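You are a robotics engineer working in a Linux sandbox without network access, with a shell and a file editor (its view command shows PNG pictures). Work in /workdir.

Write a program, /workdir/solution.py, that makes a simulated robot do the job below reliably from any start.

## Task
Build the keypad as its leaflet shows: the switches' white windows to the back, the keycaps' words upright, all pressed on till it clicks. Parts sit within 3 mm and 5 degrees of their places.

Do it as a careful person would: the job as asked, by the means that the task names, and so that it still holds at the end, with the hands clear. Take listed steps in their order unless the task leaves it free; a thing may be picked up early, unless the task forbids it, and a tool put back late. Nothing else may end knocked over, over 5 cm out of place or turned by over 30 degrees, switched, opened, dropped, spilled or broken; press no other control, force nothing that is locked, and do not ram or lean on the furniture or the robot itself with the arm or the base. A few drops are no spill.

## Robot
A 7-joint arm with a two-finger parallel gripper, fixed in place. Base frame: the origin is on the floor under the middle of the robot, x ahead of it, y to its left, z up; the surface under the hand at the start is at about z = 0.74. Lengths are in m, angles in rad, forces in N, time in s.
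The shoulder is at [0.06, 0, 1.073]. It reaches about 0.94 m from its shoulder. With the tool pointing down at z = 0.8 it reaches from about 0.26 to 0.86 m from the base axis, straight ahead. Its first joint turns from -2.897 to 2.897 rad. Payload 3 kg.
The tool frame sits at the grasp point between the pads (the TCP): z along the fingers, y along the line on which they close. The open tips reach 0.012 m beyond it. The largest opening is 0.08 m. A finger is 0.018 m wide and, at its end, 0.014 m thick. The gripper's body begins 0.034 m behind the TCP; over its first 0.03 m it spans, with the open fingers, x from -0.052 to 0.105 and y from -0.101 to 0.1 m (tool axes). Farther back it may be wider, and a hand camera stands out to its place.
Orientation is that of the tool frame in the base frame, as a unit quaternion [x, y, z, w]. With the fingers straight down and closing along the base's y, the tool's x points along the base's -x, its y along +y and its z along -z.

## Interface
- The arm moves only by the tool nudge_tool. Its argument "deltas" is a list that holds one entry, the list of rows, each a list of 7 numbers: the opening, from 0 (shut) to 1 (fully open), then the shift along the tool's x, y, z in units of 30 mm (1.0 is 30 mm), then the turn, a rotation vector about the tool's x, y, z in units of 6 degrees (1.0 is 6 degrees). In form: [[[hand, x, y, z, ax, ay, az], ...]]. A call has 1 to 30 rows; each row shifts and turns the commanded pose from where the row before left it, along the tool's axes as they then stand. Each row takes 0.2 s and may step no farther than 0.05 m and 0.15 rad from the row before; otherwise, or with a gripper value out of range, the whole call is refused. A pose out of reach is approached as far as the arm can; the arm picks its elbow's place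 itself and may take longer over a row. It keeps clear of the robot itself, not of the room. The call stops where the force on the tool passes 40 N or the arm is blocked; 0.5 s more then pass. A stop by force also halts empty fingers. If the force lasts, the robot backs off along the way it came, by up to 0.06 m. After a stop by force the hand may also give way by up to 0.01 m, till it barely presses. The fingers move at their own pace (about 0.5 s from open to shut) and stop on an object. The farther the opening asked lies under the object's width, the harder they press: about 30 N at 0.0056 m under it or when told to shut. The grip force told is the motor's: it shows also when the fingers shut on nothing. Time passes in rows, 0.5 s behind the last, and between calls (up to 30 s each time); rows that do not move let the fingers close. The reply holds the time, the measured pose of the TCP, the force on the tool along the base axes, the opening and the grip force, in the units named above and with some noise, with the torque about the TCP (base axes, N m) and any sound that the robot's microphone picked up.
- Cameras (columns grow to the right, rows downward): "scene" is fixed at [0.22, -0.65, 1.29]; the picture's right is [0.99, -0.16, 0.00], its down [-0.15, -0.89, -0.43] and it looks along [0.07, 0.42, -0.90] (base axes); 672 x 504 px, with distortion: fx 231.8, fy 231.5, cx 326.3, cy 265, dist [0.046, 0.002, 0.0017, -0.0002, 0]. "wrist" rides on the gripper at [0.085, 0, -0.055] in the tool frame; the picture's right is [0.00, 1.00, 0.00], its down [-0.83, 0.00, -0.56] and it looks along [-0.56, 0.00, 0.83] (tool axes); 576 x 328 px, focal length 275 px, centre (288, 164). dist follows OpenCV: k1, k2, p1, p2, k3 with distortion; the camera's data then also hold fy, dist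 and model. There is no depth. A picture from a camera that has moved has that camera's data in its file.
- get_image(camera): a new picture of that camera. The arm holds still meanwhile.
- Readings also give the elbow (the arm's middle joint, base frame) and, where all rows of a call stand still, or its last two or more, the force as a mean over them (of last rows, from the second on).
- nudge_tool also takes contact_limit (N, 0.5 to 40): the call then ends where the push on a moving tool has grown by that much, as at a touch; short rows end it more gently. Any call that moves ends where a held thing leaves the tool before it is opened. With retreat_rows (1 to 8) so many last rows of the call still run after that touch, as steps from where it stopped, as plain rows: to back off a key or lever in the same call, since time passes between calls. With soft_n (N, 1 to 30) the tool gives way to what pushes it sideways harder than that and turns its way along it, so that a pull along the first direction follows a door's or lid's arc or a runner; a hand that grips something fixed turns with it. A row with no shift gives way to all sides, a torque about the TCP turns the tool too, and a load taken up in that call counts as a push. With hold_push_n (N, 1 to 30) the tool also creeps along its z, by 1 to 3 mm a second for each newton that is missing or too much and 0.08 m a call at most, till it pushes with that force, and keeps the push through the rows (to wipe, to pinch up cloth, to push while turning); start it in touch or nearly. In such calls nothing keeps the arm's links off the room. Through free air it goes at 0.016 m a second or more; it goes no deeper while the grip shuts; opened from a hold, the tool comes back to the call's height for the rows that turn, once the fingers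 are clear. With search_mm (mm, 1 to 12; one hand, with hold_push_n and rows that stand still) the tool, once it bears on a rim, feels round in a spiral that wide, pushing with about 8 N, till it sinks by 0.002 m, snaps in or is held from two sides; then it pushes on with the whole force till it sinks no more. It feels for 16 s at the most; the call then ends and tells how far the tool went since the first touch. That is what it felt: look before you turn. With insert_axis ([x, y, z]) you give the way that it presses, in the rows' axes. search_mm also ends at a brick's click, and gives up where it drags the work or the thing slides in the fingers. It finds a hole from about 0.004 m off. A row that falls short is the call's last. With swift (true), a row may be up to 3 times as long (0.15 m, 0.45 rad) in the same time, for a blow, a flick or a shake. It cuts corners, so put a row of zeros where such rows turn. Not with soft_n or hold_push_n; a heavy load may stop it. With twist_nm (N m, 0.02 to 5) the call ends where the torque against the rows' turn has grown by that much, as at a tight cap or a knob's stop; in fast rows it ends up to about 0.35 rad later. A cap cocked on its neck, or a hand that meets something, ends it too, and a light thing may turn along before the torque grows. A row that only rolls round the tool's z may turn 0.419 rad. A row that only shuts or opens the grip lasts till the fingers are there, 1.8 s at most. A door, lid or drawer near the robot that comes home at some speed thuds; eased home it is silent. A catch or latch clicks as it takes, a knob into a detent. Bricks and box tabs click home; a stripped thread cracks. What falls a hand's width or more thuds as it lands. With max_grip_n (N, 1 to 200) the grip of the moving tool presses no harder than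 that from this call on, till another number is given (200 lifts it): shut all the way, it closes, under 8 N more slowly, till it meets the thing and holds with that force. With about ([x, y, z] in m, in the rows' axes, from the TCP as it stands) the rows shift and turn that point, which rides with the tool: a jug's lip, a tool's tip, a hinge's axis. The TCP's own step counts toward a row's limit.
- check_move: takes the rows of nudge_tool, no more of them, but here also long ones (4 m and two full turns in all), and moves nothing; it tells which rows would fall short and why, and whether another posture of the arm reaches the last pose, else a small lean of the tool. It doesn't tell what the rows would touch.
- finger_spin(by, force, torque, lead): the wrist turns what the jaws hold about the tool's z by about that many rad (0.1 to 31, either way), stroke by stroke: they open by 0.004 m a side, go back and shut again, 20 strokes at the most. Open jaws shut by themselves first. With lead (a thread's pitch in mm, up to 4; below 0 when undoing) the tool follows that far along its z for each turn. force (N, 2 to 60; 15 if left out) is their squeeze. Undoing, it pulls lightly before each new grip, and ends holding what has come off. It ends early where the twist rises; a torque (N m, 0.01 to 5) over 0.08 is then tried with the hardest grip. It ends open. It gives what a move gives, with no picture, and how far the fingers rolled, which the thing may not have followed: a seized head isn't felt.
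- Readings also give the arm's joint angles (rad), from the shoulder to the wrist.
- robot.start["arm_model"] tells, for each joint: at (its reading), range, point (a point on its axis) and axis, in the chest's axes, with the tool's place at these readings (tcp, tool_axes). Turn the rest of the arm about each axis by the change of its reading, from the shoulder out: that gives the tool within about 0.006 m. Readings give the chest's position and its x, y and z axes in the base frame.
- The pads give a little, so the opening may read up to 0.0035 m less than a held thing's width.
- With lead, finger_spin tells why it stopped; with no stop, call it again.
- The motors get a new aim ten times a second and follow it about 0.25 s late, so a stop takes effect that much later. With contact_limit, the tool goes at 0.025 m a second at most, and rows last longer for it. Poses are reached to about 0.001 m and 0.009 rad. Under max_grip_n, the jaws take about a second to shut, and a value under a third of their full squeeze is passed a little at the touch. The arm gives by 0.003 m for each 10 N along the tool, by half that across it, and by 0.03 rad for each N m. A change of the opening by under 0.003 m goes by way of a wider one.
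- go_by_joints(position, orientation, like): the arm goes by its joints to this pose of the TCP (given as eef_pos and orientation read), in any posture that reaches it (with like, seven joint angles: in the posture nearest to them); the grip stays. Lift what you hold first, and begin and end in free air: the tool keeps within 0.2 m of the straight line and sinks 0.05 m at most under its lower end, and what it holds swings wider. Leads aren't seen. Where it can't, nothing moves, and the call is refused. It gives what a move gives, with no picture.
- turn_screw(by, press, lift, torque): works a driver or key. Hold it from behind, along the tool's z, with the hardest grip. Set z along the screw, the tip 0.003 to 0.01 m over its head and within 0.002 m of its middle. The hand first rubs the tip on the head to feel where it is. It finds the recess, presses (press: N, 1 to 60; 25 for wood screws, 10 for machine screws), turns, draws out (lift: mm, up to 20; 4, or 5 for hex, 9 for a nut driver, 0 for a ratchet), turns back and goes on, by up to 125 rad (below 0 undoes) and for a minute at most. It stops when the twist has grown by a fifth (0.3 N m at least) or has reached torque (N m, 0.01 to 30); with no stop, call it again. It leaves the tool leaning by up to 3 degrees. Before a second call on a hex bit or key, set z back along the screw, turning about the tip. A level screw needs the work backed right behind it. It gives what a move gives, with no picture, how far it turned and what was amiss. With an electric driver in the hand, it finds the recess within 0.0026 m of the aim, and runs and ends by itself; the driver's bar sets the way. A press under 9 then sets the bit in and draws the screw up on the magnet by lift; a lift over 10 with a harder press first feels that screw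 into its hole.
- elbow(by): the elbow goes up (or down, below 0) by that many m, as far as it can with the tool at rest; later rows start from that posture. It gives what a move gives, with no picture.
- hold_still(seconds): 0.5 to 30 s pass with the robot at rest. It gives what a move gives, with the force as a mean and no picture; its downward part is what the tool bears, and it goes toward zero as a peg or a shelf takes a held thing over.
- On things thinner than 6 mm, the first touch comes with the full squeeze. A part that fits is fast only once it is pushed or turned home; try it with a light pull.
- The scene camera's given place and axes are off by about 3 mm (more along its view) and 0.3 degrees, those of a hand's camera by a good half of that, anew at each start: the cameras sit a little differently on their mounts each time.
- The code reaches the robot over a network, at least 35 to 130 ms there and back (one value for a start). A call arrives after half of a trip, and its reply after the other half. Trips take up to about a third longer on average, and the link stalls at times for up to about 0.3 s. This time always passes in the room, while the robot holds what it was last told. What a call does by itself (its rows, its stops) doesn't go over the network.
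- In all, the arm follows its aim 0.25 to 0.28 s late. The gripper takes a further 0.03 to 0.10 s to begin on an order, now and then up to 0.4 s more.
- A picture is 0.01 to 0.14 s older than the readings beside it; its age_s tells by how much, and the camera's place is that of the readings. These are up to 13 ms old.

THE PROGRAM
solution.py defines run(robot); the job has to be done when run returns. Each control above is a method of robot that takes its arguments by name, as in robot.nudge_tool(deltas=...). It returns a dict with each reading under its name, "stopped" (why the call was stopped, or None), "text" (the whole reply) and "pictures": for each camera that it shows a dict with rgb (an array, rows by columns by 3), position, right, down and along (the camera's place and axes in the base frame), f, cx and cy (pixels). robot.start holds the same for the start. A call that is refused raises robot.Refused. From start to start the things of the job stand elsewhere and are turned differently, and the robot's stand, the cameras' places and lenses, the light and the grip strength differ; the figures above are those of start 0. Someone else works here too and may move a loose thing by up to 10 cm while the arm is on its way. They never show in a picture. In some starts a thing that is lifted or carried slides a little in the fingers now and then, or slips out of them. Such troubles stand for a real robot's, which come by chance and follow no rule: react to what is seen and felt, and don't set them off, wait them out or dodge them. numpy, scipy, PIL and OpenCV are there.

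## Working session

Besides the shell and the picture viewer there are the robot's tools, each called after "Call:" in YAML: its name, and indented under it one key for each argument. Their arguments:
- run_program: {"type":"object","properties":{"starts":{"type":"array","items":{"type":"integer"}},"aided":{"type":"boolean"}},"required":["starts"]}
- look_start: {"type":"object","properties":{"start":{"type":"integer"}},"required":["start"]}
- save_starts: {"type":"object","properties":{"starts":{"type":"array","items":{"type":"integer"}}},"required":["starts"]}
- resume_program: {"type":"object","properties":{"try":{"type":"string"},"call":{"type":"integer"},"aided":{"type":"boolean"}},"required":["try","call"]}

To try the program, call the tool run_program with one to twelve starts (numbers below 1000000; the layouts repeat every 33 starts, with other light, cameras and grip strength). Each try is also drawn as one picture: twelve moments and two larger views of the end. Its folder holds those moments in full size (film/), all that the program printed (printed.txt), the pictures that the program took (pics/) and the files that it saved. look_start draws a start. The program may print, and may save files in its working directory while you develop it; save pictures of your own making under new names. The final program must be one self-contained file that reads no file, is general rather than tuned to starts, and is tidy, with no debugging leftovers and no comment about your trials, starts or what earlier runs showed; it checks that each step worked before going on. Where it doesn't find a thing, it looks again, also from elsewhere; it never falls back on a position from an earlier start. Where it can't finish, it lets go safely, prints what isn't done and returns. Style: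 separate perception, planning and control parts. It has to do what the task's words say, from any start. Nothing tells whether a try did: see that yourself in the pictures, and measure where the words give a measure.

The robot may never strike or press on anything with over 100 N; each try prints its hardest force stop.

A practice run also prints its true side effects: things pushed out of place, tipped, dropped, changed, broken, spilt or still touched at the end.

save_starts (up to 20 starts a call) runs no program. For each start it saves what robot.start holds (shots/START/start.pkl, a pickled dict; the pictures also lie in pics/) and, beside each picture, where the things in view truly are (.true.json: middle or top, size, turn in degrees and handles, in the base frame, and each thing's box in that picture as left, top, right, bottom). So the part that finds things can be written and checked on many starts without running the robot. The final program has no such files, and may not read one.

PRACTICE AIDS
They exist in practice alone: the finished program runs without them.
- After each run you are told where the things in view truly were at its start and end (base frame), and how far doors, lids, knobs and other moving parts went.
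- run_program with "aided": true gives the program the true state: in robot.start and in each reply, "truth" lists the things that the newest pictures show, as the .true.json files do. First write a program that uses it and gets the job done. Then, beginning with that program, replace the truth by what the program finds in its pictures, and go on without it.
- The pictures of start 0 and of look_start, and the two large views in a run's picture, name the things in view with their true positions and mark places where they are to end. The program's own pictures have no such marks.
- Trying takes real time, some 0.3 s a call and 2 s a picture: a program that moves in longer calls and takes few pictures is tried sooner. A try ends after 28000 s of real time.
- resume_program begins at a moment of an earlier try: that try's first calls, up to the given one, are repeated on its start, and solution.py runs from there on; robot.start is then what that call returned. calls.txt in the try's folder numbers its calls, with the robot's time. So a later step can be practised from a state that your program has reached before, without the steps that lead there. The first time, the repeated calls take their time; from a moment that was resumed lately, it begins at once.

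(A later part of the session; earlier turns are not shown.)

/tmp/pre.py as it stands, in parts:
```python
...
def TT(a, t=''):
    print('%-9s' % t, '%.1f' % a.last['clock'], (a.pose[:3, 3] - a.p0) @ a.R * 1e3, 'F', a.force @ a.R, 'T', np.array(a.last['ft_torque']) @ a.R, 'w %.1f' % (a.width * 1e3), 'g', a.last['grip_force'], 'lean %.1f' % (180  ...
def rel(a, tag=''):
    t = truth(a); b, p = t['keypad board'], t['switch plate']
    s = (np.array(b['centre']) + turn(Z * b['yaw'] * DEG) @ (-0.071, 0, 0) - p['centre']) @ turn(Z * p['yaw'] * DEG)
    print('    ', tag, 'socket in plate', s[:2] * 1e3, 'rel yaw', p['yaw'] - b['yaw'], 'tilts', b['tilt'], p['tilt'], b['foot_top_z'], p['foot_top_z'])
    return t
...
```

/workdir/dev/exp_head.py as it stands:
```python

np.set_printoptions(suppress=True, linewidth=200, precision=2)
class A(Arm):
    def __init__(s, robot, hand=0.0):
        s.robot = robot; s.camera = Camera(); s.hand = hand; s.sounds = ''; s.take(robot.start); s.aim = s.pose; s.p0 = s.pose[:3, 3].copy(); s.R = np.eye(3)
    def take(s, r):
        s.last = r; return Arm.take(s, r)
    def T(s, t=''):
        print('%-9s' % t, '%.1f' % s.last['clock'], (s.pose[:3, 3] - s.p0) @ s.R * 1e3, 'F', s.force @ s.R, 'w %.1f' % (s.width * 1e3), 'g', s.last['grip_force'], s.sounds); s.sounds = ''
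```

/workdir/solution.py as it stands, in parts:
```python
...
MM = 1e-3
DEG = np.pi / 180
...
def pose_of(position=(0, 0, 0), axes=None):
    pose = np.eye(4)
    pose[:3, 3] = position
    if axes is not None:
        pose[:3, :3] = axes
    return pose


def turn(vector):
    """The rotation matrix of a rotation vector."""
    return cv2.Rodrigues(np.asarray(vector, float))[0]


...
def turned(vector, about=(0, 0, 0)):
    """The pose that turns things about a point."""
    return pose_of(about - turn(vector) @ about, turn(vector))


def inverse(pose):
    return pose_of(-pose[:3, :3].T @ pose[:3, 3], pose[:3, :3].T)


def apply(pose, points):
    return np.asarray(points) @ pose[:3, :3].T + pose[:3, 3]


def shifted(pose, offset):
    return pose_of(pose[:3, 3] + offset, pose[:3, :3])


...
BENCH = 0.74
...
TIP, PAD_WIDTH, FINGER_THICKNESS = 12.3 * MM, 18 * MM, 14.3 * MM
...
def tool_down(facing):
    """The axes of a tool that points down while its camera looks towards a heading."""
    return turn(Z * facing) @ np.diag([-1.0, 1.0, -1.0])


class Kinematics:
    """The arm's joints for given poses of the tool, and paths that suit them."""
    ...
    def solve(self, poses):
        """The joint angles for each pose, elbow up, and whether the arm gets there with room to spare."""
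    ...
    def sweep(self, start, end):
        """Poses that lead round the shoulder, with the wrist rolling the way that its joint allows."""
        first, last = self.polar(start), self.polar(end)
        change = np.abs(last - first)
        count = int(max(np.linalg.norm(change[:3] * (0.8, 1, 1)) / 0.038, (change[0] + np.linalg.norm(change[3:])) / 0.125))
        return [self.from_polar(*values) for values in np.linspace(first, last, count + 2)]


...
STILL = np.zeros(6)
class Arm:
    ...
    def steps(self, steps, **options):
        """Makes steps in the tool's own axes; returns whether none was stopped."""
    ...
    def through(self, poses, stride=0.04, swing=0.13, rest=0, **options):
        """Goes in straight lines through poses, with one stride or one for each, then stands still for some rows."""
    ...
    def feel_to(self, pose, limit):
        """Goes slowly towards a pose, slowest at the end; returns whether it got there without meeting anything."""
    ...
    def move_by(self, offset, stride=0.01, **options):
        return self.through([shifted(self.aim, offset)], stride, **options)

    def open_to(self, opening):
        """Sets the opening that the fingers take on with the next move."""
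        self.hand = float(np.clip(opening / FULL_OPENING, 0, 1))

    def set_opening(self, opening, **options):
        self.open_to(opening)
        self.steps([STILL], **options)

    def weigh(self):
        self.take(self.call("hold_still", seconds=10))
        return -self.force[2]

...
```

Call:
resume_program:
  try: "039_start79"
  call: 55
  aided: true

```text
start 79: the program ran to its end; ended at 399 s after 56 calls; force stops 0; side effects: kp board is still touched; picture: runs/089_start79/film.png
truly, at the start (base frame, m): keypad board middle [0.753, -0.159, 0.768], turned 116.0 degrees; switch plate middle [0.759, -0.204, 0.754], turned -90.0 degrees; key switch middle [0.681, -0.359, 0.755], turned 96.0 degrees; red keycap middle [0.747, -0.391, 0.745], turned 117.0 degrees; key switch middle [0.502, -0.096, 0.749], turned 105.0 degrees; green keycap middle [0.618, -0.399, 0.751], turned -33.0 degrees; key switch middle [0.442, -0.113, 0.749], turned 160.0 degrees; yellow keycap middle [0.45, -0.26, 0.745], turned -162.0 degrees; key switch middle [0.671, -0.083, 0.748], turned 33.0 degrees; blue keycap middle [0.528, -0.444, 0.75], turned -154.0 degrees; key switch middle [0.715, -0.031, 0.755], turned -93.0 degrees; white keycap middle [0.478, -0.159, 0.745], turned 89.0 degrees; key switch middle [0.647, 0.101, 0.749], turned 57.0 degrees; purple keycap middle [0.352, -0.367, 0.745], turned -172.0 degrees; key switch middle [0.6, 0.152, 0.749], turned 14.0 degrees; orange keycap middle [0.401, -0.227, 0.745], turned 110.0 degrees
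truly, at the end (base frame, m): keypad board middle [0.402, 0.045, 0.763], turned -106.0 degrees; switch plate middle [0.431, 0.078, 0.753], turned 43.0 degrees; key switch middle [0.681, -0.359, 0.755], turned 96.0 degrees; red keycap middle [0.747, -0.391, 0.745], turned 117.0 degrees; key switch middle [0.502, -0.096, 0.749], turned 105.0 degrees; green keycap middle [0.618, -0.399, 0.751], turned -33.0 degrees; key switch middle [0.442, -0.113, 0.749], turned 160.0 degrees; yellow keycap middle [0.45, -0.26, 0.745], turned -162.0 degrees; key switch middle [0.671, -0.083, 0.748], turned 33.0 degrees; blue keycap middle [0.528, -0.444, 0.75], turned -154.0 degrees; white keycap middle [0.478, -0.159, 0.745], turned 89.0 degrees; purple keycap middle [0.352, -0.367, 0.745], turned -172.0 degrees; orange keycap middle [0.401, -0.227, 0.745], turned 110.0 degrees; knurled knob middle [0.482, -0.362, 0.748], turned -89.0 degrees; knurled knob middle [0.573, -0.392, 0.754], turned 136.0 degrees; switch rack middle [0.654, -0.005, 0.746], turned -90.0 degrees
2.0 tilts 4 0 [0.739, 0.773] [0.74, 0.745]
     wait socket in plate [19.45 27.72] rel yaw 152.0 tilts 4 0 [0.739, 0.773] [0.74, 0.745]
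     wait socket in plate [19.45 27.72] rel yaw 152.0 tilts 4 0 [0.739, 0.773] [0.74, 0.745]
     wait socket in plate [19.45 27.72] rel yaw 152.0 tilts 4 0 [0.739, 0.773] [0.74, 0.745]
      socket in plate [19.45 27.72] rel yaw 152.0 tilts 4 0 [0.739, 0.773] [0.74, 0.745]
at        258.1 [44.7 -0.6 17.9] F [ 0.27 -0.23  0.  ] T [-0.03  0.01  0.04] w 68.1 g 0.0 lean 0.0  
shut      259.0 [44.95 -0.74 17.9 ] F [ 0.35 -0.19  0.48] T [-0.   -0.03  0.02] w 56.9 g 29.5 lean 0.1  
      socket in plate [18.76 28.44] rel yaw 152.0 tilts 5 0 [0.739, 0.776] [0.74, 0.746]
up        264.0 [24.2  -0.24 73.3 ] F [-0.05 -0.   -0.69] T [-0.04 -0.07  0.  ] w 56.8 g 29.5 lean 27.9  
      socket in plate [24.05 32.72] rel yaw 150.0 tilts 24 21 [0.754, 0.84] [0.739, 0.799]
      socket in plate [16.14 28.06] rel yaw 151.0 tilts 6 7 [0.744, 0.783] [0.741, 0.767]
weight 0.67
up        287.2 [25.18 -0.37 72.3 ] F [ 0.08  0.09 -0.6 ] T [-0.01 -0.07  0.  ] w 56.8 g 29.4 lean 28.0  
      socket in plate [24.16 33.87] rel yaw 149.0 tilts 24 20 [0.754, 0.84] [0.739, 0.799]
      socket in plate [17.03 29.77] rel yaw 150.0 tilts 6 7 [0.744, 0.783] [0.742, 0.767]
weight 0.69
up        310.7 [24.45  0.35 71.9 ] F [-0.12  0.07 -0.92] T [-0.03 -0.02  0.03] w 56.8 g 29.3 lean 27.9  
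      socket in plate [24.9  35.77] rel yaw 148.0 tilts 24 20 [0.753, 0.839] [0.739, 0.799]
      socket in plate [16.46 31.48] rel yaw 149.0 tilts 6 7 [0.742, 0.781] [0.74, 0.764]
weight 0.74
up        333.9 [24.23  0.39 73.9 ] F [ 0.05  0.05 -0.7 ] T [ 0.04 -0.05 -0.01] w 56.8 g 29.9 lean 28.2  
      socket in plate [23.42 38.27] rel yaw 147.0 tilts 24 21 [0.754, 0.841] [0.74, 0.801]
      socket in plate [17.83 32.94] rel yaw 149.0 tilts 6 8 [0.744, 0.784] [0.742, 0.768]
weight 0.82
up        357.1 [25.08  0.33 73.7 ] F [-0.16  0.36 -0.81] T [-0.02 -0.08  0.  ] w 56.8 g 29.6 lean 28.1  
      socket in plate [23.42 38.27] rel yaw 147.0 tilts 24 21 [0.754, 0.841] [0.739, 0.801]
      socket in plate [17.25 33.25] rel yaw 148.0 tilts 5 7 [0.744, 0.782] [0.741, 0.765]
weight 0.78
up        380.4 [25.32 -0.13 72.5 ] F [ 0.01  0.02 -0.36] T [ 0.01  0.01 -0.01] w 56.8 g 29.3 lean 28.1  
      socket in plate [24.18 37.61] rel yaw 147.0 tilts 24 21 [0.753, 0.839] [0.738, 0.8]
      socket in plate [17.14 32.21] rel yaw 149.0 tilts 6 7 [0.744, 0.783] [0.741, 0.766]
weight 0.74
```

```bash
cd /workdir && head -12 runs/089_start79/printed.txt
```

```text
     wait socket in plate [19.45 27.72] rel yaw 152.0 tilts 4 0 [0.739, 0.773] [0.74, 0.745]
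     wait socket in plate [19.45 27.72] rel yaw 152.0 tilts 4 0 [0.739, 0.773] [0.74, 0.745]
     wait socket in plate [19.45 27.72] rel yaw 152.0 tilts 4 0 [0.739, 0.773] [0.74, 0.745]
     wait socket in plate [19.45 27.72] rel yaw 152.0 tilts 4 0 [0.739, 0.773] [0.74, 0.745]
      socket in plate [19.45 27.72] rel yaw 152.0 tilts 4 0 [0.739, 0.773] [0.74, 0.745]
at        258.1 [44.7 -0.6 17.9] F [ 0.27 -0.23  0.  ] T [-0.03  0.01  0.04] w 68.1 g 0.0 lean 0.0  
shut      259.0 [44.95 -0.74 17.9 ] F [ 0.35 -0.19  0.48] T [-0.   -0.03  0.02] w 56.9 g 29.5 lean 0.1  
      socket in plate [18.76 28.44] rel yaw 152.0 tilts 5 0 [0.739, 0.776] [0.74, 0.746]
up        264.0 [24.2  -0.24 73.3 ] F [-0.05 -0.   -0.69] T [-0.04 -0.07  0.  ] w 56.8 g 29.5 lean 27.9  
      socket in plate [24.05 32.72] rel yaw 150.0 tilts 24 21 [0.754, 0.84] [0.739, 0.799]
      socket in plate [16.14 28.06] rel yaw 151.0 tilts 6 7 [0.744, 0.783] [0.741, 0.767]
weight 0.67
```

```bash
cd /workdir && cat > /tmp/e.py <<'EOF'
def run(robot):
    a = A(robot, 0.0); kin = Kinematics(dict(robot.start, arm_model=_MODEL)); first = True
    for rep in range(2):
      for x, y in ((-10, 0), (-62, -20), (-35, 18), (-62, 20), (-20, -18)):
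        t = rel(a); b, p = t['keypad board'], t['switch plate']
        B = pose_of((*b['centre'][:2], BENCH), turn(Z * b['yaw'] * DEG)); a.R = B[:3, :3]; a.p0 = B[:3, 3]
        tools = np.array([B @ pose_of((x * MM, y * MM, TIP + 2 * MM), tool_down(f)) for f in (np.pi / 2, -np.pi / 2)])
        tool = tools[kin.solve(tools)[1].argmax()]
        if first: a.through(kin.sweep(a.pose, shifted(tool, 40 * MM * Z)), rest=1); first = False
        a.through([shifted(tool, 18 * MM * Z)], 10 * MM, rest=2); a.feel_to(tool, 2)
        a.steps([STILL] * 15, hold_push_n=20); TT(a, 'p %d %d' % (x, y)); 
        a.move_by(15 * MM * Z, 6 * MM)
    rel(a)
EOF
cat src/*.py dev/exp_head.py /tmp/pre.py /tmp/e.py > solution.py
```

```text
(no output)
```

Call:
resume_program:
  try: "039_start79"
  call: 55
  aided: true

```text
start 79: the program ran to its end; ended at 169 s after 54 calls; force stops 34, the hardest at 40 N; side effects: none; picture: runs/090_start79/film.png
truly, at the start (base frame, m): keypad board middle [0.753, -0.159, 0.768], turned 116.0 degrees; switch plate middle [0.759, -0.204, 0.754], turned -90.0 degrees; key switch middle [0.681, -0.359, 0.755], turned 96.0 degrees; red keycap middle [0.747, -0.391, 0.745], turned 117.0 degrees; key switch middle [0.502, -0.096, 0.749], turned 105.0 degrees; green keycap middle [0.618, -0.399, 0.751], turned -33.0 degrees; key switch middle [0.442, -0.113, 0.749], turned 160.0 degrees; yellow keycap middle [0.45, -0.26, 0.745], turned -162.0 degrees; key switch middle [0.671, -0.083, 0.748], turned 33.0 degrees; blue keycap middle [0.528, -0.444, 0.75], turned -154.0 degrees; key switch middle [0.715, -0.031, 0.755], turned -93.0 degrees; white keycap middle [0.478, -0.159, 0.745], turned 89.0 degrees; key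 switch middle [0.647, 0.101, 0.749], turned 57.0 degrees; purple keycap middle [0.352, -0.367, 0.745], turned -172.0 degrees; key switch middle [0.6, 0.152, 0.749], turned 14.0 degrees; orange keycap middle [0.401, -0.227, 0.745], turned 110.0 degrees
truly, at the end (base frame, m): keypad board middle [0.393, 0.05, 0.756], turned -106.0 degrees; switch plate middle [0.42, 0.086, 0.742], turned 47.0 degrees; key switch middle [0.681, -0.359, 0.755], turned 96.0 degrees; red keycap middle [0.747, -0.391, 0.745], turned 117.0 degrees; key switch middle [0.502, -0.096, 0.749], turned 105.0 degrees; green keycap middle [0.618, -0.399, 0.751], turned -33.0 degrees; key switch middle [0.442, -0.113, 0.749], turned 160.0 degrees; yellow keycap middle [0.45, -0.26, 0.745], turned -162.0 degrees; key switch middle [0.671, -0.083, 0.748], turned 33.0 degrees; blue keycap middle [0.528, -0.444, 0.75], turned -154.0 degrees; white keycap middle [0.478, -0.159, 0.745], turned 89.0 degrees; purple keycap middle [0.352, -0.367, 0.745], turned -172.0 degrees; orange keycap middle [0.401, -0.227, 0.745], turned 110.0 degrees; knurled knob middle [0.482, -0.362, 0.748], turned -89.0 degrees; knurled knob middle [0.573, -0.392, 0.754], turned 136.0 degrees; switch rack middle [0.654, -0.005, 0.746], turned -90.0 degrees
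      socket in plate [19.45 27.72] rel yaw 152.0 tilts 4 0 [0.739, 0.773] [0.74, 0.745]
p -10 0   136.9 [-10.45  -0.92  23.7 ] F [ 0.4  -4.07 15.21] T [ 0.01  0.01 -0.02] w 0.2 g 0.0 lean 0.5  stopped in row 4: the force on the tool 
      socket in plate [18.73 27.03] rel yaw 152.0 tilts 4 0 [0.739, 0.773] [0.74, 0.745]
p -62 -20 144.1 [-62.   -19.96  18.5 ] F [ 1.45 -1.7   8.98] T [ 0.01 -0.08  0.01] w 0.2 g 0.6 lean 0.0  stopped in row 3: the force on the tool 
      socket in plate [19.31 27.06] rel yaw 152.0 tilts 4 0 [0.739, 0.773] [0.74, 0.745]
p -35 18  150.2 [-34.65  16.49  24.5 ] F [ 1.51 -1.77  0.7 ] T [0.14 0.03 0.02] w 0.2 g 0.1 lean 0.5  stopped in row 1: the force on the tool 
      socket in plate [18.63 27.8 ] rel yaw 152.0 tilts 4 0 [0.739, 0.773] [0.74, 0.745]
p -62 20  152.8 [-34.03  17.28  24.6 ] F [ 0.37 -0.21  2.  ] T [0.03 0.01 0.02] w 0.2 g 0.0 lean 0.4  stopped in row 1: the force on the tool 
      socket in plate [19.21 27.82] rel yaw 152.0 tilts 4 0 [0.739, 0.773] [0.74, 0.745]
p -20 -18 155.4 [-32.59  17.02  24.9 ] F [-0.05  0.19  2.9 ] T [-0.02 -0.    0.02] w 0.2 g 0.0 lean 0.6  stopped in row 1: the force on the tool 
      socket in plate [18.63 27.8 ] rel yaw 152.0 tilts 4 0 [0.739, 0.773] [0.74, 0.745]
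p -10 0   157.9 [-32.88  15.31  24.8 ] F [-0.41 -0.42  2.7 ] T [-0.02 -0.01  0.  ] w 0.2 g 0.0 lean 0.7  stopped in row 1: the force on the tool 
      socket in plate [18.63 27.8 ] rel yaw 152.0 tilts 4 0 [0.739, 0.773] [0.74, 0.745]
p -62 -20 160.4 [-31.62  15.24  26.  ] F [-0.84 -0.74  3.3 ] T [-0.04 -0.01  0.02] w 0.2 g 0.1 lean 1.0  stopped in row 1: the force on the tool 
      socket in plate [17.9  27.11] rel yaw 152.0 tilts 4 0 [0.739, 0.773] [0.74, 0.745]
p -35 18  162.9 [-32.2   15.08  26.9 ] F [-0.98 -0.57  4.6 ] T [-0.03 -0.02 -0.02] w 0.2 g 0.1 lean 1.1  stopped in row 1: the force on the tool 
      socket in plate [18.73 27.03] rel yaw 152.0 tilts 4 0 [0.739, 0.773] [0.74, 0.745]
p -62 20  165.4 [-33.61  15.64  26.  ] F [-1.21  0.59  4.  ] T [-0.01 -0.01 -0.02] w 0.2 g 0.2 lean 1.4  stopped in row 1: the force on the tool 
      socket in plate [19.45 27.72] rel yaw 152.0 tilts 4 0 [0.739, 0.773] [0.74, 0.745]
p -20 -18 167.9 [-32.56  15.22  26.  ] F [-0.34  0.84  2.6 ] T [0.03 0.01 0.03] w 0.2 g 0.0 lean 1.6  stopped in row 1: the force on the tool 
      socket in plate [18.52 27.43] rel yaw 153.0 tilts 4 0 [0.739, 0.773] [0.74, 0.745]
```

```bash
cd /workdir && sed -n 1,28p runs/090_start79/calls.txt | tr '\n' ';' ; ls runs/090_start79 runs/090_start79/film
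```

```text
1 2.1 s nudge_tool;2 2.2 s get_image;3 6.0 s nudge_tool;4 6.1 s get_image;5 10.3 s nudge_tool;6 10.3 s get_image;7 14.5 s nudge_tool;8 14.5 s get_image;9 18.5 s nudge_tool;10 18.6 s get_image;11 20.9 s nudge_tool;12 21.0 s get_image;13 27.3 s nudge_tool;14 27.3 s get_image;15 30.7 s nudge_tool;16 30.8 s get_image;17 34.8 s nudge_tool;18 34.8 s get_image;19 37.6 s nudge_tool;20 38.5 s nudge_tool;21 38.6 s get_image;22 41.6 s nudge_tool;23 41.6 s get_image;24 44.4 s nudge_tool;25 44.4 s get_image;26 50.8 s nudge_tool;27 51.8 s nudge_tool;28 51.8 s get_image;runs/090_start79:
calls.txt
film
film.png
pics
printed.txt
solution.py

runs/090_start79/film:
00_128s.png
01_128s.png
02_136s.png
03_145s.png
04_151s.png
05_153s.png
06_156s.png
07_159s.png
08_161s.png
09_166s.png
10_169s.png
11_169s.png
```

View /workdir/runs/090_start79/film.png

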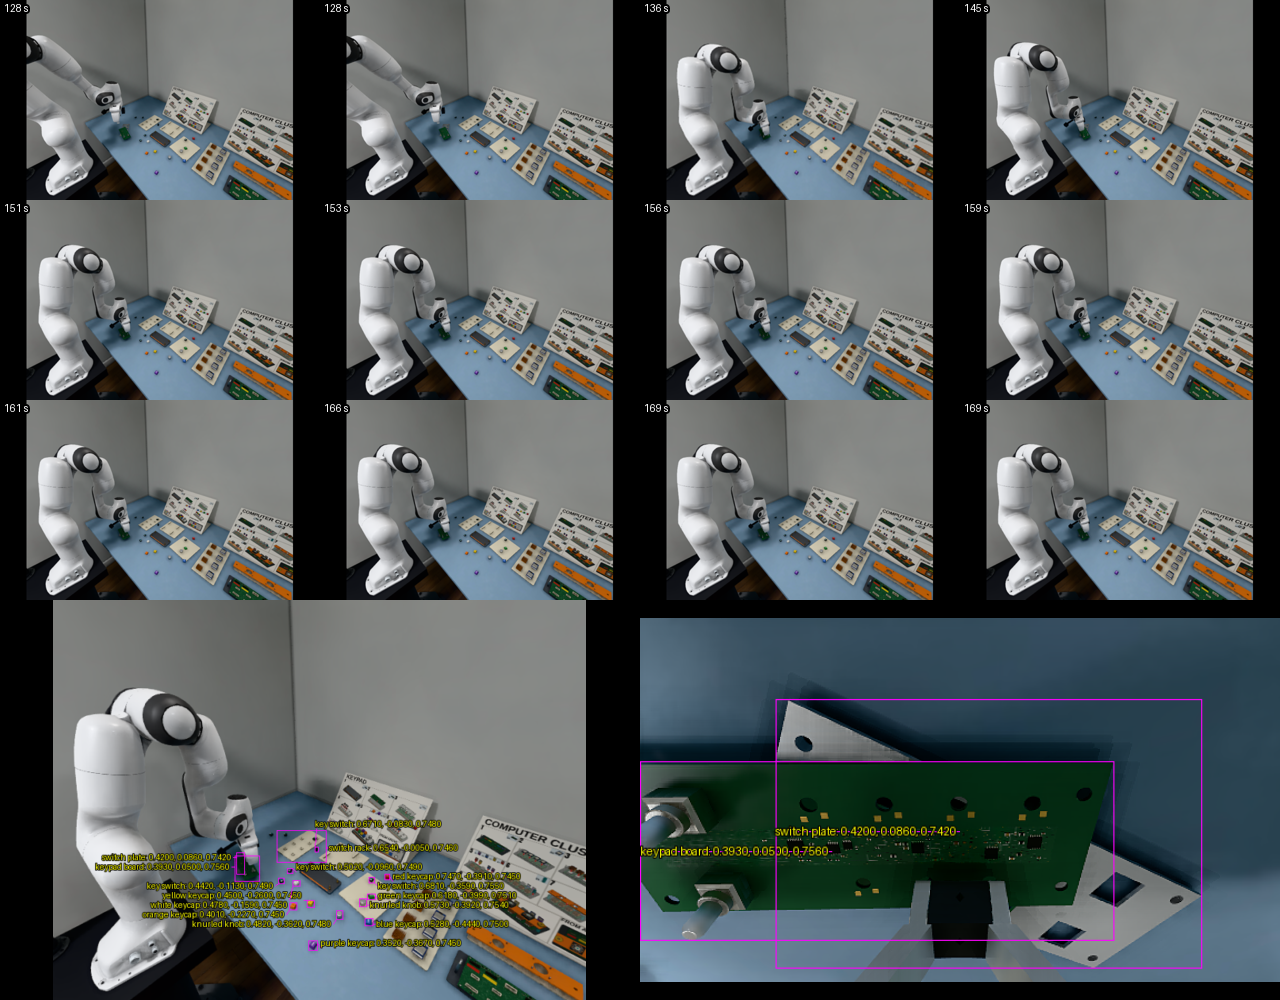

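```bash
cd /workdir && cat > /tmp/e.py <<'EOF'
def run(robot):
    a = A(robot, 0.85); kin = Kinematics(dict(robot.start, arm_model=_MODEL))
    t = rel(a); b, p = t['keypad board'], t['switch plate']
    B = pose_of((*b['centre'][:2], BENCH), turn(Z * b['yaw'] * DEG)); a.R = B[:3, :3]; a.p0 = B[:3, 3]
    tools = np.array([B @ pose_of((45 * MM, 0, TIP + 6 * MM), tool_down(f)) for f in (0, np.pi)])
    tool = tools[kin.solve(tools)[1].argmax()]
    a.through(kin.sweep(a.pose, shifted(tool, 40 * MM * Z)), rest=1); a.through([shifted(tool, 8 * MM * Z)], 6 * MM, rest=2); a.feel_to(tool, 2); TT(a, 'at')
    a.set_opening(0, max_grip_n=30); TT(a, 'shut'); rel(a)
    base = a.aim; pivot = apply(B, (-75 * MM, 0, 5 * MM))
    for k in range(6):
        ss = np.linspace(0, 1, 17)
        levers = [turned(-B[:3, 1] * np.sin(np.pi * s / 2 * 2) ** 2 * 28 * DEG, pivot) @ turned(B[:3, 0] * 22 * DEG * np.sin(2 * np.pi * s) * np.sin(np.pi * s), pivot) @ base for s in ss]
        for r in range(3):
            a.through(levers if k % 2 else levers[::-1], swing=0.06, rest=1)
        TT(a, 'rocked'); rel(a)
        a.move_by(25 * MM * Z, 6 * MM); w = a.weigh(); print('weight %.2f' % w)
        a.through([base], 6 * MM, rest=1)
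        if w < 0.55: break
EOF
cat src/*.py dev/exp_head.py /tmp/pre.py /tmp/e.py > solution.py
```

```text
(no output)
```

Call:
resume_program:
  try: "039_start79"
  call: 55
  aided: true

```text
start 79: the program ran to its end; ended at 370 s after 66 calls; force stops 0; side effects: kp board is still touched; picture: runs/091_start79/film.png
truly, at the start (base frame, m): keypad board middle [0.753, -0.159, 0.768], turned 116.0 degrees; switch plate middle [0.759, -0.204, 0.754], turned -90.0 degrees; key switch middle [0.681, -0.359, 0.755], turned 96.0 degrees; red keycap middle [0.747, -0.391, 0.745], turned 117.0 degrees; key switch middle [0.502, -0.096, 0.749], turned 105.0 degrees; green keycap middle [0.618, -0.399, 0.751], turned -33.0 degrees; key switch middle [0.442, -0.113, 0.749], turned 160.0 degrees; yellow keycap middle [0.45, -0.26, 0.745], turned -162.0 degrees; key switch middle [0.671, -0.083, 0.748], turned 33.0 degrees; blue keycap middle [0.528, -0.444, 0.75], turned -154.0 degrees; key switch middle [0.715, -0.031, 0.755], turned -93.0 degrees; white keycap middle [0.478, -0.159, 0.745], turned 89.0 degrees; key switch middle [0.647, 0.101, 0.749], turned 57.0 degrees; purple keycap middle [0.352, -0.367, 0.745], turned -172.0 degrees; key switch middle [0.6, 0.152, 0.749], turned 14.0 degrees; orange keycap middle [0.401, -0.227, 0.745], turned 110.0 degrees
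truly, at the end (base frame, m): keypad board middle [0.402, 0.047, 0.765], turned -106.0 degrees; switch plate middle [0.431, 0.08, 0.759], turned 43.0 degrees; key switch middle [0.681, -0.359, 0.755], turned 96.0 degrees; red keycap middle [0.747, -0.391, 0.745], turned 117.0 degrees; key switch middle [0.502, -0.096, 0.749], turned 105.0 degrees; green keycap middle [0.618, -0.399, 0.751], turned -33.0 degrees; key switch middle [0.442, -0.113, 0.749], turned 160.0 degrees; yellow keycap middle [0.45, -0.26, 0.745], turned -162.0 degrees; key switch middle [0.671, -0.083, 0.748], turned 33.0 degrees; blue keycap middle [0.528, -0.444, 0.75], turned -154.0 degrees; white keycap middle [0.478, -0.159, 0.745], turned 89.0 degrees; purple keycap middle [0.352, -0.367, 0.745], turned -172.0 degrees; orange keycap middle [0.401, -0.227, 0.745], turned 110.0 degrees; knurled knob middle [0.482, -0.362, 0.748], turned -89.0 degrees; knurled knob middle [0.573, -0.392, 0.754], turned 136.0 degrees; switch rack middle [0.654, -0.005, 0.746], turned -90.0 degrees
      socket in plate [19.45 27.72] rel yaw 152.0 tilts 4 0 [0.739, 0.773] [0.74, 0.745]
at        135.7 [45.07 -0.81 17.7 ] F [ 0.45 -0.49 -0.3 ] T [ 0.01 -0.03 -0.04] w 68.1 g 0.0 lean 0.1  
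shut      136.7 [45.33 -0.63 17.7 ] F [ 0.38 -0.21  0.5 ] T [-0.01  0.06  0.02] w 56.7 g 29.5 lean 0.2  
      socket in plate [18.76 28.44] rel yaw 152.0 tilts 5 0 [0.74, 0.776] [0.74, 0.746]
rocked    161.6 [45.   -0.93 17.5 ] F [ 0.47  0.55 -0.8 ] T [ 0.02 -0.    0.  ] w 56.5 g 28.4 lean 0.2  
      socket in plate [16.84 28.76] rel yaw 151.0 tilts 9 10 [0.741, 0.789] [0.741, 0.775]
weight 0.74
rocked    200.4 [44.64 -0.41 18.8 ] F [ 0.3  0.4 -0.6] T [-0.03 -0.07 -0.01] w 56.5 g 28.2 lean 0.2  
      socket in plate [17.14 32.21] rel yaw 149.0 tilts 10 11 [0.742, 0.791] [0.742, 0.777]
weight 0.71
rocked    239.2 [43.47 -0.33 18.  ] F [ 0.65 -0.44 -1.1 ] T [-0.   -0.06 -0.02] w 56.5 g 28.4 lean 0.4  
      socket in plate [17.14 32.21] rel yaw 149.0 tilts 10 11 [0.74, 0.791] [0.741, 0.777]
weight 0.76
rocked    277.9 [46.13 -0.51 18.  ] F [-0.12  0.07 -0.5 ] T [-0.01 -0.04 -0.01] w 56.5 g 28.0 lean 0.4  
      socket in plate [16.41 32.89] rel yaw 149.0 tilts 10 11 [0.74, 0.79] [0.741, 0.777]
weight 0.72
rocked    316.7 [44.64  0.32 18.6 ] F [-0.11 -0.34 -0.3 ] T [-0.03 -0.05  0.01] w 56.5 g 28.3 lean 0.1  
      socket in plate [17.14 32.21] rel yaw 149.0 tilts 10 11 [0.74, 0.791] [0.741, 0.777]
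weight 0.72
rocked    355.6 [44.63  0.   17.4 ] F [ 0.43  0.33 -1.2 ] T [ 0.03 -0.03  0.02] w 56.4 g 27.5 lean 0.0  
      socket in plate [16.41 32.89] rel yaw 149.0 tilts 10 11 [0.739, 0.79] [0.74, 0.776]
weight 0.66
```

```bash
cd /workdir && cat > /tmp/e.py <<'EOF'
def frames(a):
    t = rel(a); b, p = t['keypad board'], t['switch plate']
    B = pose_of((*b['centre'][:2], BENCH), turn(Z * b['yaw'] * DEG)); a.R = B[:3, :3]; a.p0 = B[:3, 3]
    return B, inverse(B) @ pose_of((*p['centre'][:2], BENCH), turn(Z * p['yaw'] * DEG))
def go(a, kin, B, x, y, z):
    tools = np.array([B @ pose_of((x, y, TIP + z), tool_down(f)) for f in (0, np.pi)])
    tool = tools[kin.solve(tools)[1].argmax()]
    a.open_to(0.08); a.through([shifted(tool, 30 * MM * Z)], 0.02, rest=1); a.through([shifted(tool, 8 * MM * Z)], 6 * MM, rest=2); a.feel_to(tool, 2)
def run(robot):
    a = A(robot, 0.85); kin = Kinematics(dict(robot.start, arm_model=_MODEL))
    a.set_opening(0.07); a.move_by(30 * MM * Z, rest=1)
    for k in range(3):
        B, P = frames(a)
        pts = apply(P, np.array([(u, v, 0) for u in np.linspace(-75, 75, 151) for v in np.linspace(-29, 29, 30)]) * MM)
        spans = {x: np.r_[pts[np.abs(pts[:, 0] - x * MM) < 10 * MM, 1], -29 * MM, 29 * MM] for x in range(-60, 50, 5)}
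        x = max((x for x in spans if np.ptp(spans[x]) < 76 * MM), key=lambda x: np.ptp(spans[x])); ys = spans[x]; print(x, ys.min() * 1e3, ys.max() * 1e3)
        go(a, kin, B, x * MM, (ys.min() + ys.max()) / 2, 1.2 * MM); TT(a, 'at')
        a.set_opening(0, max_grip_n=200); TT(a, 'shut')
        a.take(robot.hold_still(seconds=10)); TT(a, 'hold'); rel(a)
        a.set_opening(0.08); a.move_by(30 * MM * Z, rest=1)
        B, P = frames(a); go(a, kin, B, 55 * MM, 0, 4 * MM); a.set_opening(0, max_grip_n=30)
        a.move_by(35 * MM * Z, 6 * MM); w = a.weigh(); print('weight %.2f' % w); a.move_by(-35 * MM * Z, 6 * MM); a.set_opening(0.08); a.move_by(30 * MM * Z, rest=1)
        if w < 0.55: break
    rel(a)
EOF
cat src/*.py dev/exp_head.py /tmp/pre.py /tmp/e.py > solution.py
```

```text
(no output)
```

Call:
resume_program:
  try: "089_start79"
  call: 111
  aided: true

```text
start 79: the program ran to its end; ended at 443 s after 22 calls; force stops 0; side effects: none; picture: runs/092_start79/film.png
truly, at the start (base frame, m): keypad board middle [0.753, -0.159, 0.768], turned 116.0 degrees; switch plate middle [0.759, -0.204, 0.754], turned -90.0 degrees; key switch middle [0.681, -0.359, 0.755], turned 96.0 degrees; red keycap middle [0.747, -0.391, 0.745], turned 117.0 degrees; key switch middle [0.502, -0.096, 0.749], turned 105.0 degrees; green keycap middle [0.618, -0.399, 0.751], turned -33.0 degrees; key switch middle [0.442, -0.113, 0.749], turned 160.0 degrees; yellow keycap middle [0.45, -0.26, 0.745], turned -162.0 degrees; key switch middle [0.671, -0.083, 0.748], turned 33.0 degrees; blue keycap middle [0.528, -0.444, 0.75], turned -154.0 degrees; key switch middle [0.715, -0.031, 0.755], turned -93.0 degrees; white keycap middle [0.478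, -0.159, 0.745], turned 89.0 degrees; key switch middle [0.647, 0.101, 0.749], turned 57.0 degrees; purple keycap middle [0.352, -0.367, 0.745], turned -172.0 degrees; key switch middle [0.6, 0.152, 0.749], turned 14.0 degrees; orange keycap middle [0.401, -0.227, 0.745], turned 110.0 degrees
truly, at the end (base frame, m): keypad board middle [0.396, 0.057, 0.754], turned -96.0 degrees; switch plate middle [0.425, 0.097, 0.742], turned 61.0 degrees; key switch middle [0.681, -0.359, 0.755], turned 96.0 degrees; red keycap middle [0.747, -0.391, 0.745], turned 117.0 degrees; key switch middle [0.502, -0.096, 0.749], turned 105.0 degrees; green keycap middle [0.618, -0.399, 0.751], turned -33.0 degrees; key switch middle [0.442, -0.113, 0.749], turned 160.0 degrees; yellow keycap middle [0.45, -0.26, 0.745], turned -162.0 degrees; key switch middle [0.671, -0.083, 0.748], turned 33.0 degrees; blue keycap middle [0.528, -0.444, 0.75], turned -154.0 degrees; white keycap middle [0.478, -0.159, 0.745], turned 89.0 degrees; purple keycap middle [0.352, -0.367, 0.745], turned -172.0 degrees; orange keycap middle [0.401, -0.227, 0.745], turned 110.0 degrees; knurled knob middle [0.482, -0.362, 0.748], turned -89.0 degrees; knurled knob middle [0.573, -0.392, 0.754], turned 136.0 degrees; switch rack middle [0.654, -0.005, 0.746], turned -90.0 degrees
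      socket in plate [19.19 34.41] rel yaw 149.0 tilts 6 0 [0.738, 0.778] [0.74, 0.745]
10 -43.878238830914086 31.074330280401075
at        405.2 [ 9.91 -5.9  13.8 ] F [0.48 0.14 0.2 ] T [-0.01 -0.01  0.01] w 79.6 g 0.1 lean 0.2  
shut      406.6 [ 9.96 -6.09 13.7 ] F [-0.25 -0.15  0.16] T [-0.05 -0.    0.03] w 70.6 g 32.1 lean 0.5  
hold      417.2 [10.25 -5.28 13.8 ] F [ 0.03 -0.11  0.27] T [-0.01 -0.01 -0.01] w 61.1 g 36.0 lean 0.3  
      socket in plate [17.19 34.2 ] rel yaw 157.0 tilts 0 0 [0.742, 0.766] [0.74, 0.745]
      socket in plate [17.19 34.2 ] rel yaw 157.0 tilts 0 0 [0.742, 0.766] [0.74, 0.745]
weight 0.45
      socket in plate [16.31 33.71] rel yaw 157.0 tilts 0 0 [0.742, 0.766] [0.74, 0.745]
```

```bash
cd /workdir && cat dev/ed.py dev/trace.py dev/resume.py; grep -n "def floor_heights" -A28 src/3*.py
```

```text
def sub(p,*pairs):
    p='/workdir/'+p; s=open(p).read()
    for a,b in pairs:
        assert s.count(a)==1,(p,a,s.count(a))
        s=s.replace(a,b)
    open(p,'w').write(s)
def between(p,a,b,new):
    p='/workdir/'+p; s=open(p).read(); i=s.index(a); j=s.index(b,i) if b else len(s)
    open(p,'w').write(s[:i]+new+s[j:])


# ---- development trace ----
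import time as _time, pickle as _pickle, traceback as _tb
np.set_printoptions(suppress=True, linewidth=200, precision=2)
_jl = open('joints.txt', 'w', buffering=1); _log = open('log.txt', 'w', buffering=1); _S = dict(n=0, pic=0, clock=0, t0=_time.time(), scout=None, kp={}, calls=[])
def L(*a): print('[%4d %4.0fs p%d]' % (_S['n'], _S['clock'], _S['pic']), *a, file=_log)
def fmt(p): return '%s yaw %.1f tilt %.1f' % (np.round(p[:3, 3] * 1e3, 1), heading(p[:3, 0]) / DEG, tilt_of(p) / DEG)
class Spy:
    def __init__(s, robot): s.r = robot; s.start = robot.start; s.Refused = robot.Refused
    def __getattr__(s, k):
        def f(**kw):
            r = getattr(s.r, k)(**kw); _S['n'] += 1; _S['clock'] = r.get('clock', _S['clock']); _S['pic'] += kw.get('camera') == 'wrist'
            if 'width' in r: _S['calls'].append((k, kw, {a: b for a, b in r.items() if a not in ('pictures', 'text')})); _S['last'] = r; print(_S['n'], k, len(kw.get('deltas', [[]])[0]), r['clock'], r['eef_pos'], r['joint angles'], r['elbow'], r['width'], r['force'], file=_jl)
            if r.get('heard'): L('   HEARD', r['heard'], r['eef_pos'])
            if 'search_mm' in kw: L('   SEARCH', r['eef_pos'], r['force'], ' | '.join(l for l in r['text'].split('\n') if l.split(':')[0] not in ('clock','eef_pos','orientation','force','mean force','ft_torque','width','grip_force','joint angles','elbow','chest position','chest axes') and not l.startswith('joints allow'))[:300])
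            elif r['stopped']: L('   stopped', r['stopped'][:110], r['eef_pos'], r['force'])
            elif 'short' in r['text']: L('   TEXT', [l for l in r['text'].split('\n') if 'short' in l], r.get('joint angles'))
            elif 'force' in r and np.linalg.norm(r['force']) > 9: L('   FORCE', r['eef_pos'], r['force'])
            if _S.get('verbose') and k != 'get_image': _S['verbose'](r)
            return r
        return f
def wrap(owner, name, after=None, before=None):
    g = globals() if owner is None else None
    old = g[name] if g else getattr(owner, name)
    def new(*a, **k):
        if before: before(*a, **k)
        r = old(*a, **k)
        if after: after(r, *a, **k)
        return r
    if g: g[name] = new
    else: setattr(owner, name, new)
_views = {}
def _pic(v, arm, *a):
    if a: return
    v.no = _S['pic']; _views[v.no] = (v.tool, arm.width); _S['scout'] and _S['kp'].update({v.no: (_S['scout'].place.keypad, _S['scout'].place.done)})
wrap(Arm, 'picture', _pic)
def _fit(r, shape, pose, views, *a, **k):
    import sys
    who = sys._getframe(2).f_code.co_name
    if who in ('pick', 'follow_keypad', 'regard_held', 'fit_at_seat'):
        L('  fit', who, [v.no for v in views], 'score %.2f' % r.score, 'moved', step_between(pose, r.pose) * [1e3, 1e3, 1e3, 57.3, 57.3, 57.3])
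wrap(None, 'fit_shape', _fit)
def _conv(r, kind, fit, views):
    o = overlap(kind, fit.pose[None], views)
    L('  seen', kind.name, [v.no for v in views], fmt(fit.pose), 'edge %.2f ov %.2f' % (fit.score, o[0][0] / o[1][0]), 'word %.2f' % word_match(kind.word, fit.pose, views) if kind.word else 'bore %.2f' % bore_match(fit.pose, views) if kind is KNOB_KIND else '', 'belief %.2f' % r)
wrap(None, 'conviction', _conv)
wrap(None, 'refind', lambda r, shape, pose, *a: L('  refind %.2f' % r.score, fmt(r.pose), step_between(pose, r.pose) * [1e3, 1e3, 1e3, 57.3, 57.3, 57.3]))
wrap(None, 'find_base', lambda r, *a: L('  find_base %.2f' % r.score, fmt(r.pose)))
wrap(Scout, 'examine', lambda r, s, kind, lead, least, *a: (r is None and L('  nothing at', lead * 1e3), a and L('  STRAY lead', apply(inverse(s.place.keypad), lead) * 1e3, 'found' if r else 'not found')))
wrap(Scout, 'take_stock', lambda r, s: (L('survey', [v.no for v in s.overview], 'keypad', fmt(s.place.keypad), 'leaflet', fmt(inverse(s.place.frame) @ s.place.leaflet)), _S.update(scout=s),
     cv2.imwrite('relief%d.png' % _S['pic'], cv2.applyColorMap(np.uint8(np.clip((s.place.obstacles().heights.T[::-2, ::2] - BENCH) * 5000, 0, 255)), cv2.COLORMAP_VIRIDIS))))
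def _grasp(g, kin, relief, kind, pose, seat, *a):
    if g is None: L('  NO GRASP')
    else: L('  grasp', 'MOUNTS' if g.mounts else 'rest %.0f' % ((best_rest(kind, g.hold, g.grip)[0] or 0) / DEG), 'hold', kind.holds.index(g.hold), 'r %.3f' % kin.polar(g.tool)[1], 'twist %.0f lean %.0f pitch %.0f askew %.0f open %.1f' % (kin.polar(g.tool)[3] / DEG, 180 - tilt_of(g.tool) / DEG, 180 - tilt_of(g.grip) / DEG, np.linalg.norm(step_between(pose @ g.hold.frame @ g.grip, g.tool)[3:]) / DEG, (g.opening - g.hold.width) * 1e3), 'tip', apply(g.grip, (0, 0, TIP))[[0, 2]] * 1e3)
    if g is None or not g.mounts:
        sl, _ = relief.window(pose[:3, 3], 0.3); _pickle.dump((relief.frame, sl, relief.heights[sl].astype(np.float32), kind.name, pose, seat), open('plan%d.pkl' % _S['n'], 'wb'))
wrap(None, 'plan_grasp', _grasp)
wrap(Fitter, 'mount', before=lambda s, step: L('STEP', step.name, 'real %.0f' % (_time.time() - _S['t0'])))
wrap(Fitter, 'pick', lambda r, s, sighting, grasp: L('  picked w %.1f' % (s.arm.width * 1e3), 'off', (s.held.grip - grasp.grip)[:3, 3] * 1e3))
wrap(Fitter, 'let_go', before=lambda s, **k: L('  let go', fmt(s.arm.pose), 'F', s.arm.force))
wrap(Fitter, 'press', lambda r, s, step: L('  PRESSED', s.arm.clicked))
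wrap(Scout, 'shows_in_seat', lambda r, s, step: s.close_ups and L('  INSEAT', r))
wrap(Arm, 'weigh', lambda r, s: L('  WEIGHT %.2f' % r))
def _share(r, *a):
    import sys
    if sys._getframe(2).f_code.co_name == 'pick': L('  share %.2f' % r)
wrap(None, 'share_shown', _share)
wrap(Fitter, 'drag', before=lambda s, g: L('  DRAG'))
wrap(None, 'rise_of', lambda r, step, keypad, count, views: L('  seated', step.name, '%.1f' % (r * 1e3), 'ov %.2f' % np.divide(*overlap(step.kind, (keypad @ step.seat)[None], views))[0], 'kp', fmt(keypad)))
def _creep0(s, target, *a):
    _S['rows'] = []; R = s.place.keypad[:3, :3]
    _S['verbose'] = lambda r: _S['rows'].append('%.1f,%.1f,%.1f(%.0f,%.0f,%.1f)' % (*((np.array(r['eef_pos']) - target[:3, 3]) @ R * 1e3), *(np.array(r.get('mean force', r['force'])) @ R)))
def _creep1(r, *a): _S['verbose'] = None; _S['rows'] and L('  creep', ' '.join(_S['rows']))
wrap(Fitter, 'creep', _creep1, _creep0)
_init = Mishap.__init__
def _mis(s, *a): r = _S['last']; L('MISHAP', *a, r['eef_pos'], 'w', r['width'], 'q', r['joint angles']); _init(s, *a)
Mishap.__init__ = _mis
_run = run
def run(robot):
    try: _run(Spy(robot))
    except Exception: L(_tb.format_exc()); print(_tb.format_exc()[-900:])
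    L('END real %.0f' % (_time.time() - _S['t0']))
    s = _S['scout']
    if s: _pickle.dump(dict(calls=_S['calls'], kp=_S['kp'], views=_views, mount=s.arm.camera.mount, grey=s.arm.camera.grey, cream=s.arm.camera.cream, keypad=s.place.keypad, frame=s.place.frame, leaflet=s.place.leaflet, done=s.place.done), open('state.pkl', 'wb'))
def _lg0(s, **k): _S['lean'] = s.arm.pose; _S['rows'] = []; R = s.place.keypad[:3, :3]; _S['verbose'] = lambda r: _S['rows'].append('%.1f,%.1f,%.1f(%.0f,%.0f,%.1f)w%.1f' % (*((np.array(r['eef_pos']) - _S['lean'][:3, 3]) @ R * 1e3), *(np.array(r.get('mean force', r['force'])) @ R), r['width'] * 1e3))
def _lg1(r, s, **k): _S['verbose'] = None; L('  released', ' '.join(_S['rows']))
wrap(Fitter, 'let_go', _lg1, _lg0)
"""python dev/resume.py RUN DONE [extra.py] -> solution.py that goes on from a moment of RUN with DONE steps done."""
import sys, glob, pickle, numpy as np
run, done = sys.argv[1], int(sys.argv[2])
st = pickle.load(open(f'/workdir/runs/{run}/state.pkl', 'rb'))
shot = pickle.load(open(f'/workdir/shots/{int(run.split("start")[1]) % 33}/start.pkl', 'rb'))
plain = lambda v: {k: plain(x) for k, x in v.items()} if isinstance(v, dict) else np.asarray(v).tolist() if isinstance(v, (np.ndarray, list, tuple)) else v
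D = plain({k: st[k] for k in ('mount', 'grey', 'keypad', 'leaflet')}); D['cream'] = float(st['cream']); D['model'] = plain(shot['arm_model'])
src = ''.join(open(f).read() for f in sorted(glob.glob('/workdir/src/*.py')))
src += f'''
_D = {D!r}
_kin0 = Kinematics.__init__
Kinematics.__init__ = lambda s, start: _kin0(s, dict(start, arm_model=_D['model']))
def _bearings(self):
    c = self.arm.camera; c.mount, c.grey, c.cream = np.array(_D['mount']), np.array(_D['grey']), _D['cream']
    place = self.place = Workplace(np.array(_D['keypad'])); place.done = {done}
    self.look_over(); c.note_blur(self.overview)
    place.note_floor(self.overview, place.bounds, 0); place.note_tall(np.array(_D['leaflet']))
    self.take_stock(); self.tidy = self.latest
Scout.get_bearings = _bearings
def assemble(fitter):
    fitter.scout.get_bearings()
    for index, step in list(enumerate(STEPS))[{done}:_STOP]:
        if not attempt(partial(fitter.mount, step), fitter, _TRIES):
            return [step.name for step in STEPS[index:]]
    return []
_STOP, _TRIES = None, 4
'''
src += open('/workdir/dev/trace.py').read()
for f in sys.argv[3:]: src += '\n' + open(f).read()
open('/workdir/solution.py', 'w').write(src)
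src/32_parts.py:37:def floor_heights(views, grid, without=()):
src/32_parts.py-38-    """The heights of bench, trays and other things on a grid; NaN where no view shows it.
src/32_parts.py-39-
src/32_parts.py-40-    Shapes to do without are replaced by the floor around them.
src/32_parts.py-41-    """
src/32_parts.py-42-    levels = {"bench": 0, "cream": TRAY_HEIGHT}
src/32_parts.py-43-    cell = np.linalg.norm(grid[0, 1] - grid[0, 0])
src/32_parts.py-44-    free = np.array([view.clear & ~view.covered(without, 3) for view in views])
src/32_parts.py-45-    floors = {material: free & [view.likeness(material) > 0.5 for view in views] for material in levels}
src/32_parts.py-46-
src/32_parts.py-47-    def votes(masks, level):
src/32_parts.py-48-        return sum(view.sample(view.project(grid + level * Z), np.float32(mask)) for view, mask in zip(views, masks))
src/32_parts.py-49-
src/32_parts.py-50-    def wide(mask, least):
src/32_parts.py-51-        return cv2.morphologyEx(np.uint8(mask), cv2.MORPH_OPEN, disc(least / cell)) > 0
src/32_parts.py-52-
src/32_parts.py-53-    heights = np.full(grid.shape[:2], np.nan)
src/32_parts.py-54-    for material, level in reversed(levels.items()):
src/32_parts.py-55-        heights[wide(votes(floors[material], level) > 0.5, 5 * MM)] = level
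src/32_parts.py-56-    other = wide((votes(free, 0) > 0.5) & np.isnan(heights), 7 * MM)
src/32_parts.py-57-    for level in (9 * MM, 9 * MM + TRAY_HEIGHT):          # the floor shows under a switch, which stands on its pin
src/32_parts.py-58-        other |= wide(votes(free & ~floors["bench"] & ~floors["cream"], level) > 0.6 * votes(free, level) + 0.1, 8 * MM)
src/32_parts.py-59-    if not np.isnan(heights).all():
src/32_parts.py-60-        heights = heights[tuple(ndimage.distance_transform_edt(np.isnan(heights), return_distances=False, return_indices=True))]
src/32_parts.py-61-    heights[cv2.dilate(np.uint8(other), disc(5 * MM / cell)) > 0] = CLUTTER_HEIGHT
src/32_parts.py-62-    return np.where(votes([view.clear for view in views], 0) > 0.5, heights + BENCH, np.nan)
src/32_parts.py-63-
src/32_parts.py-64-
src/32_parts.py-65-def spots(kind, views, grid, rises):
```

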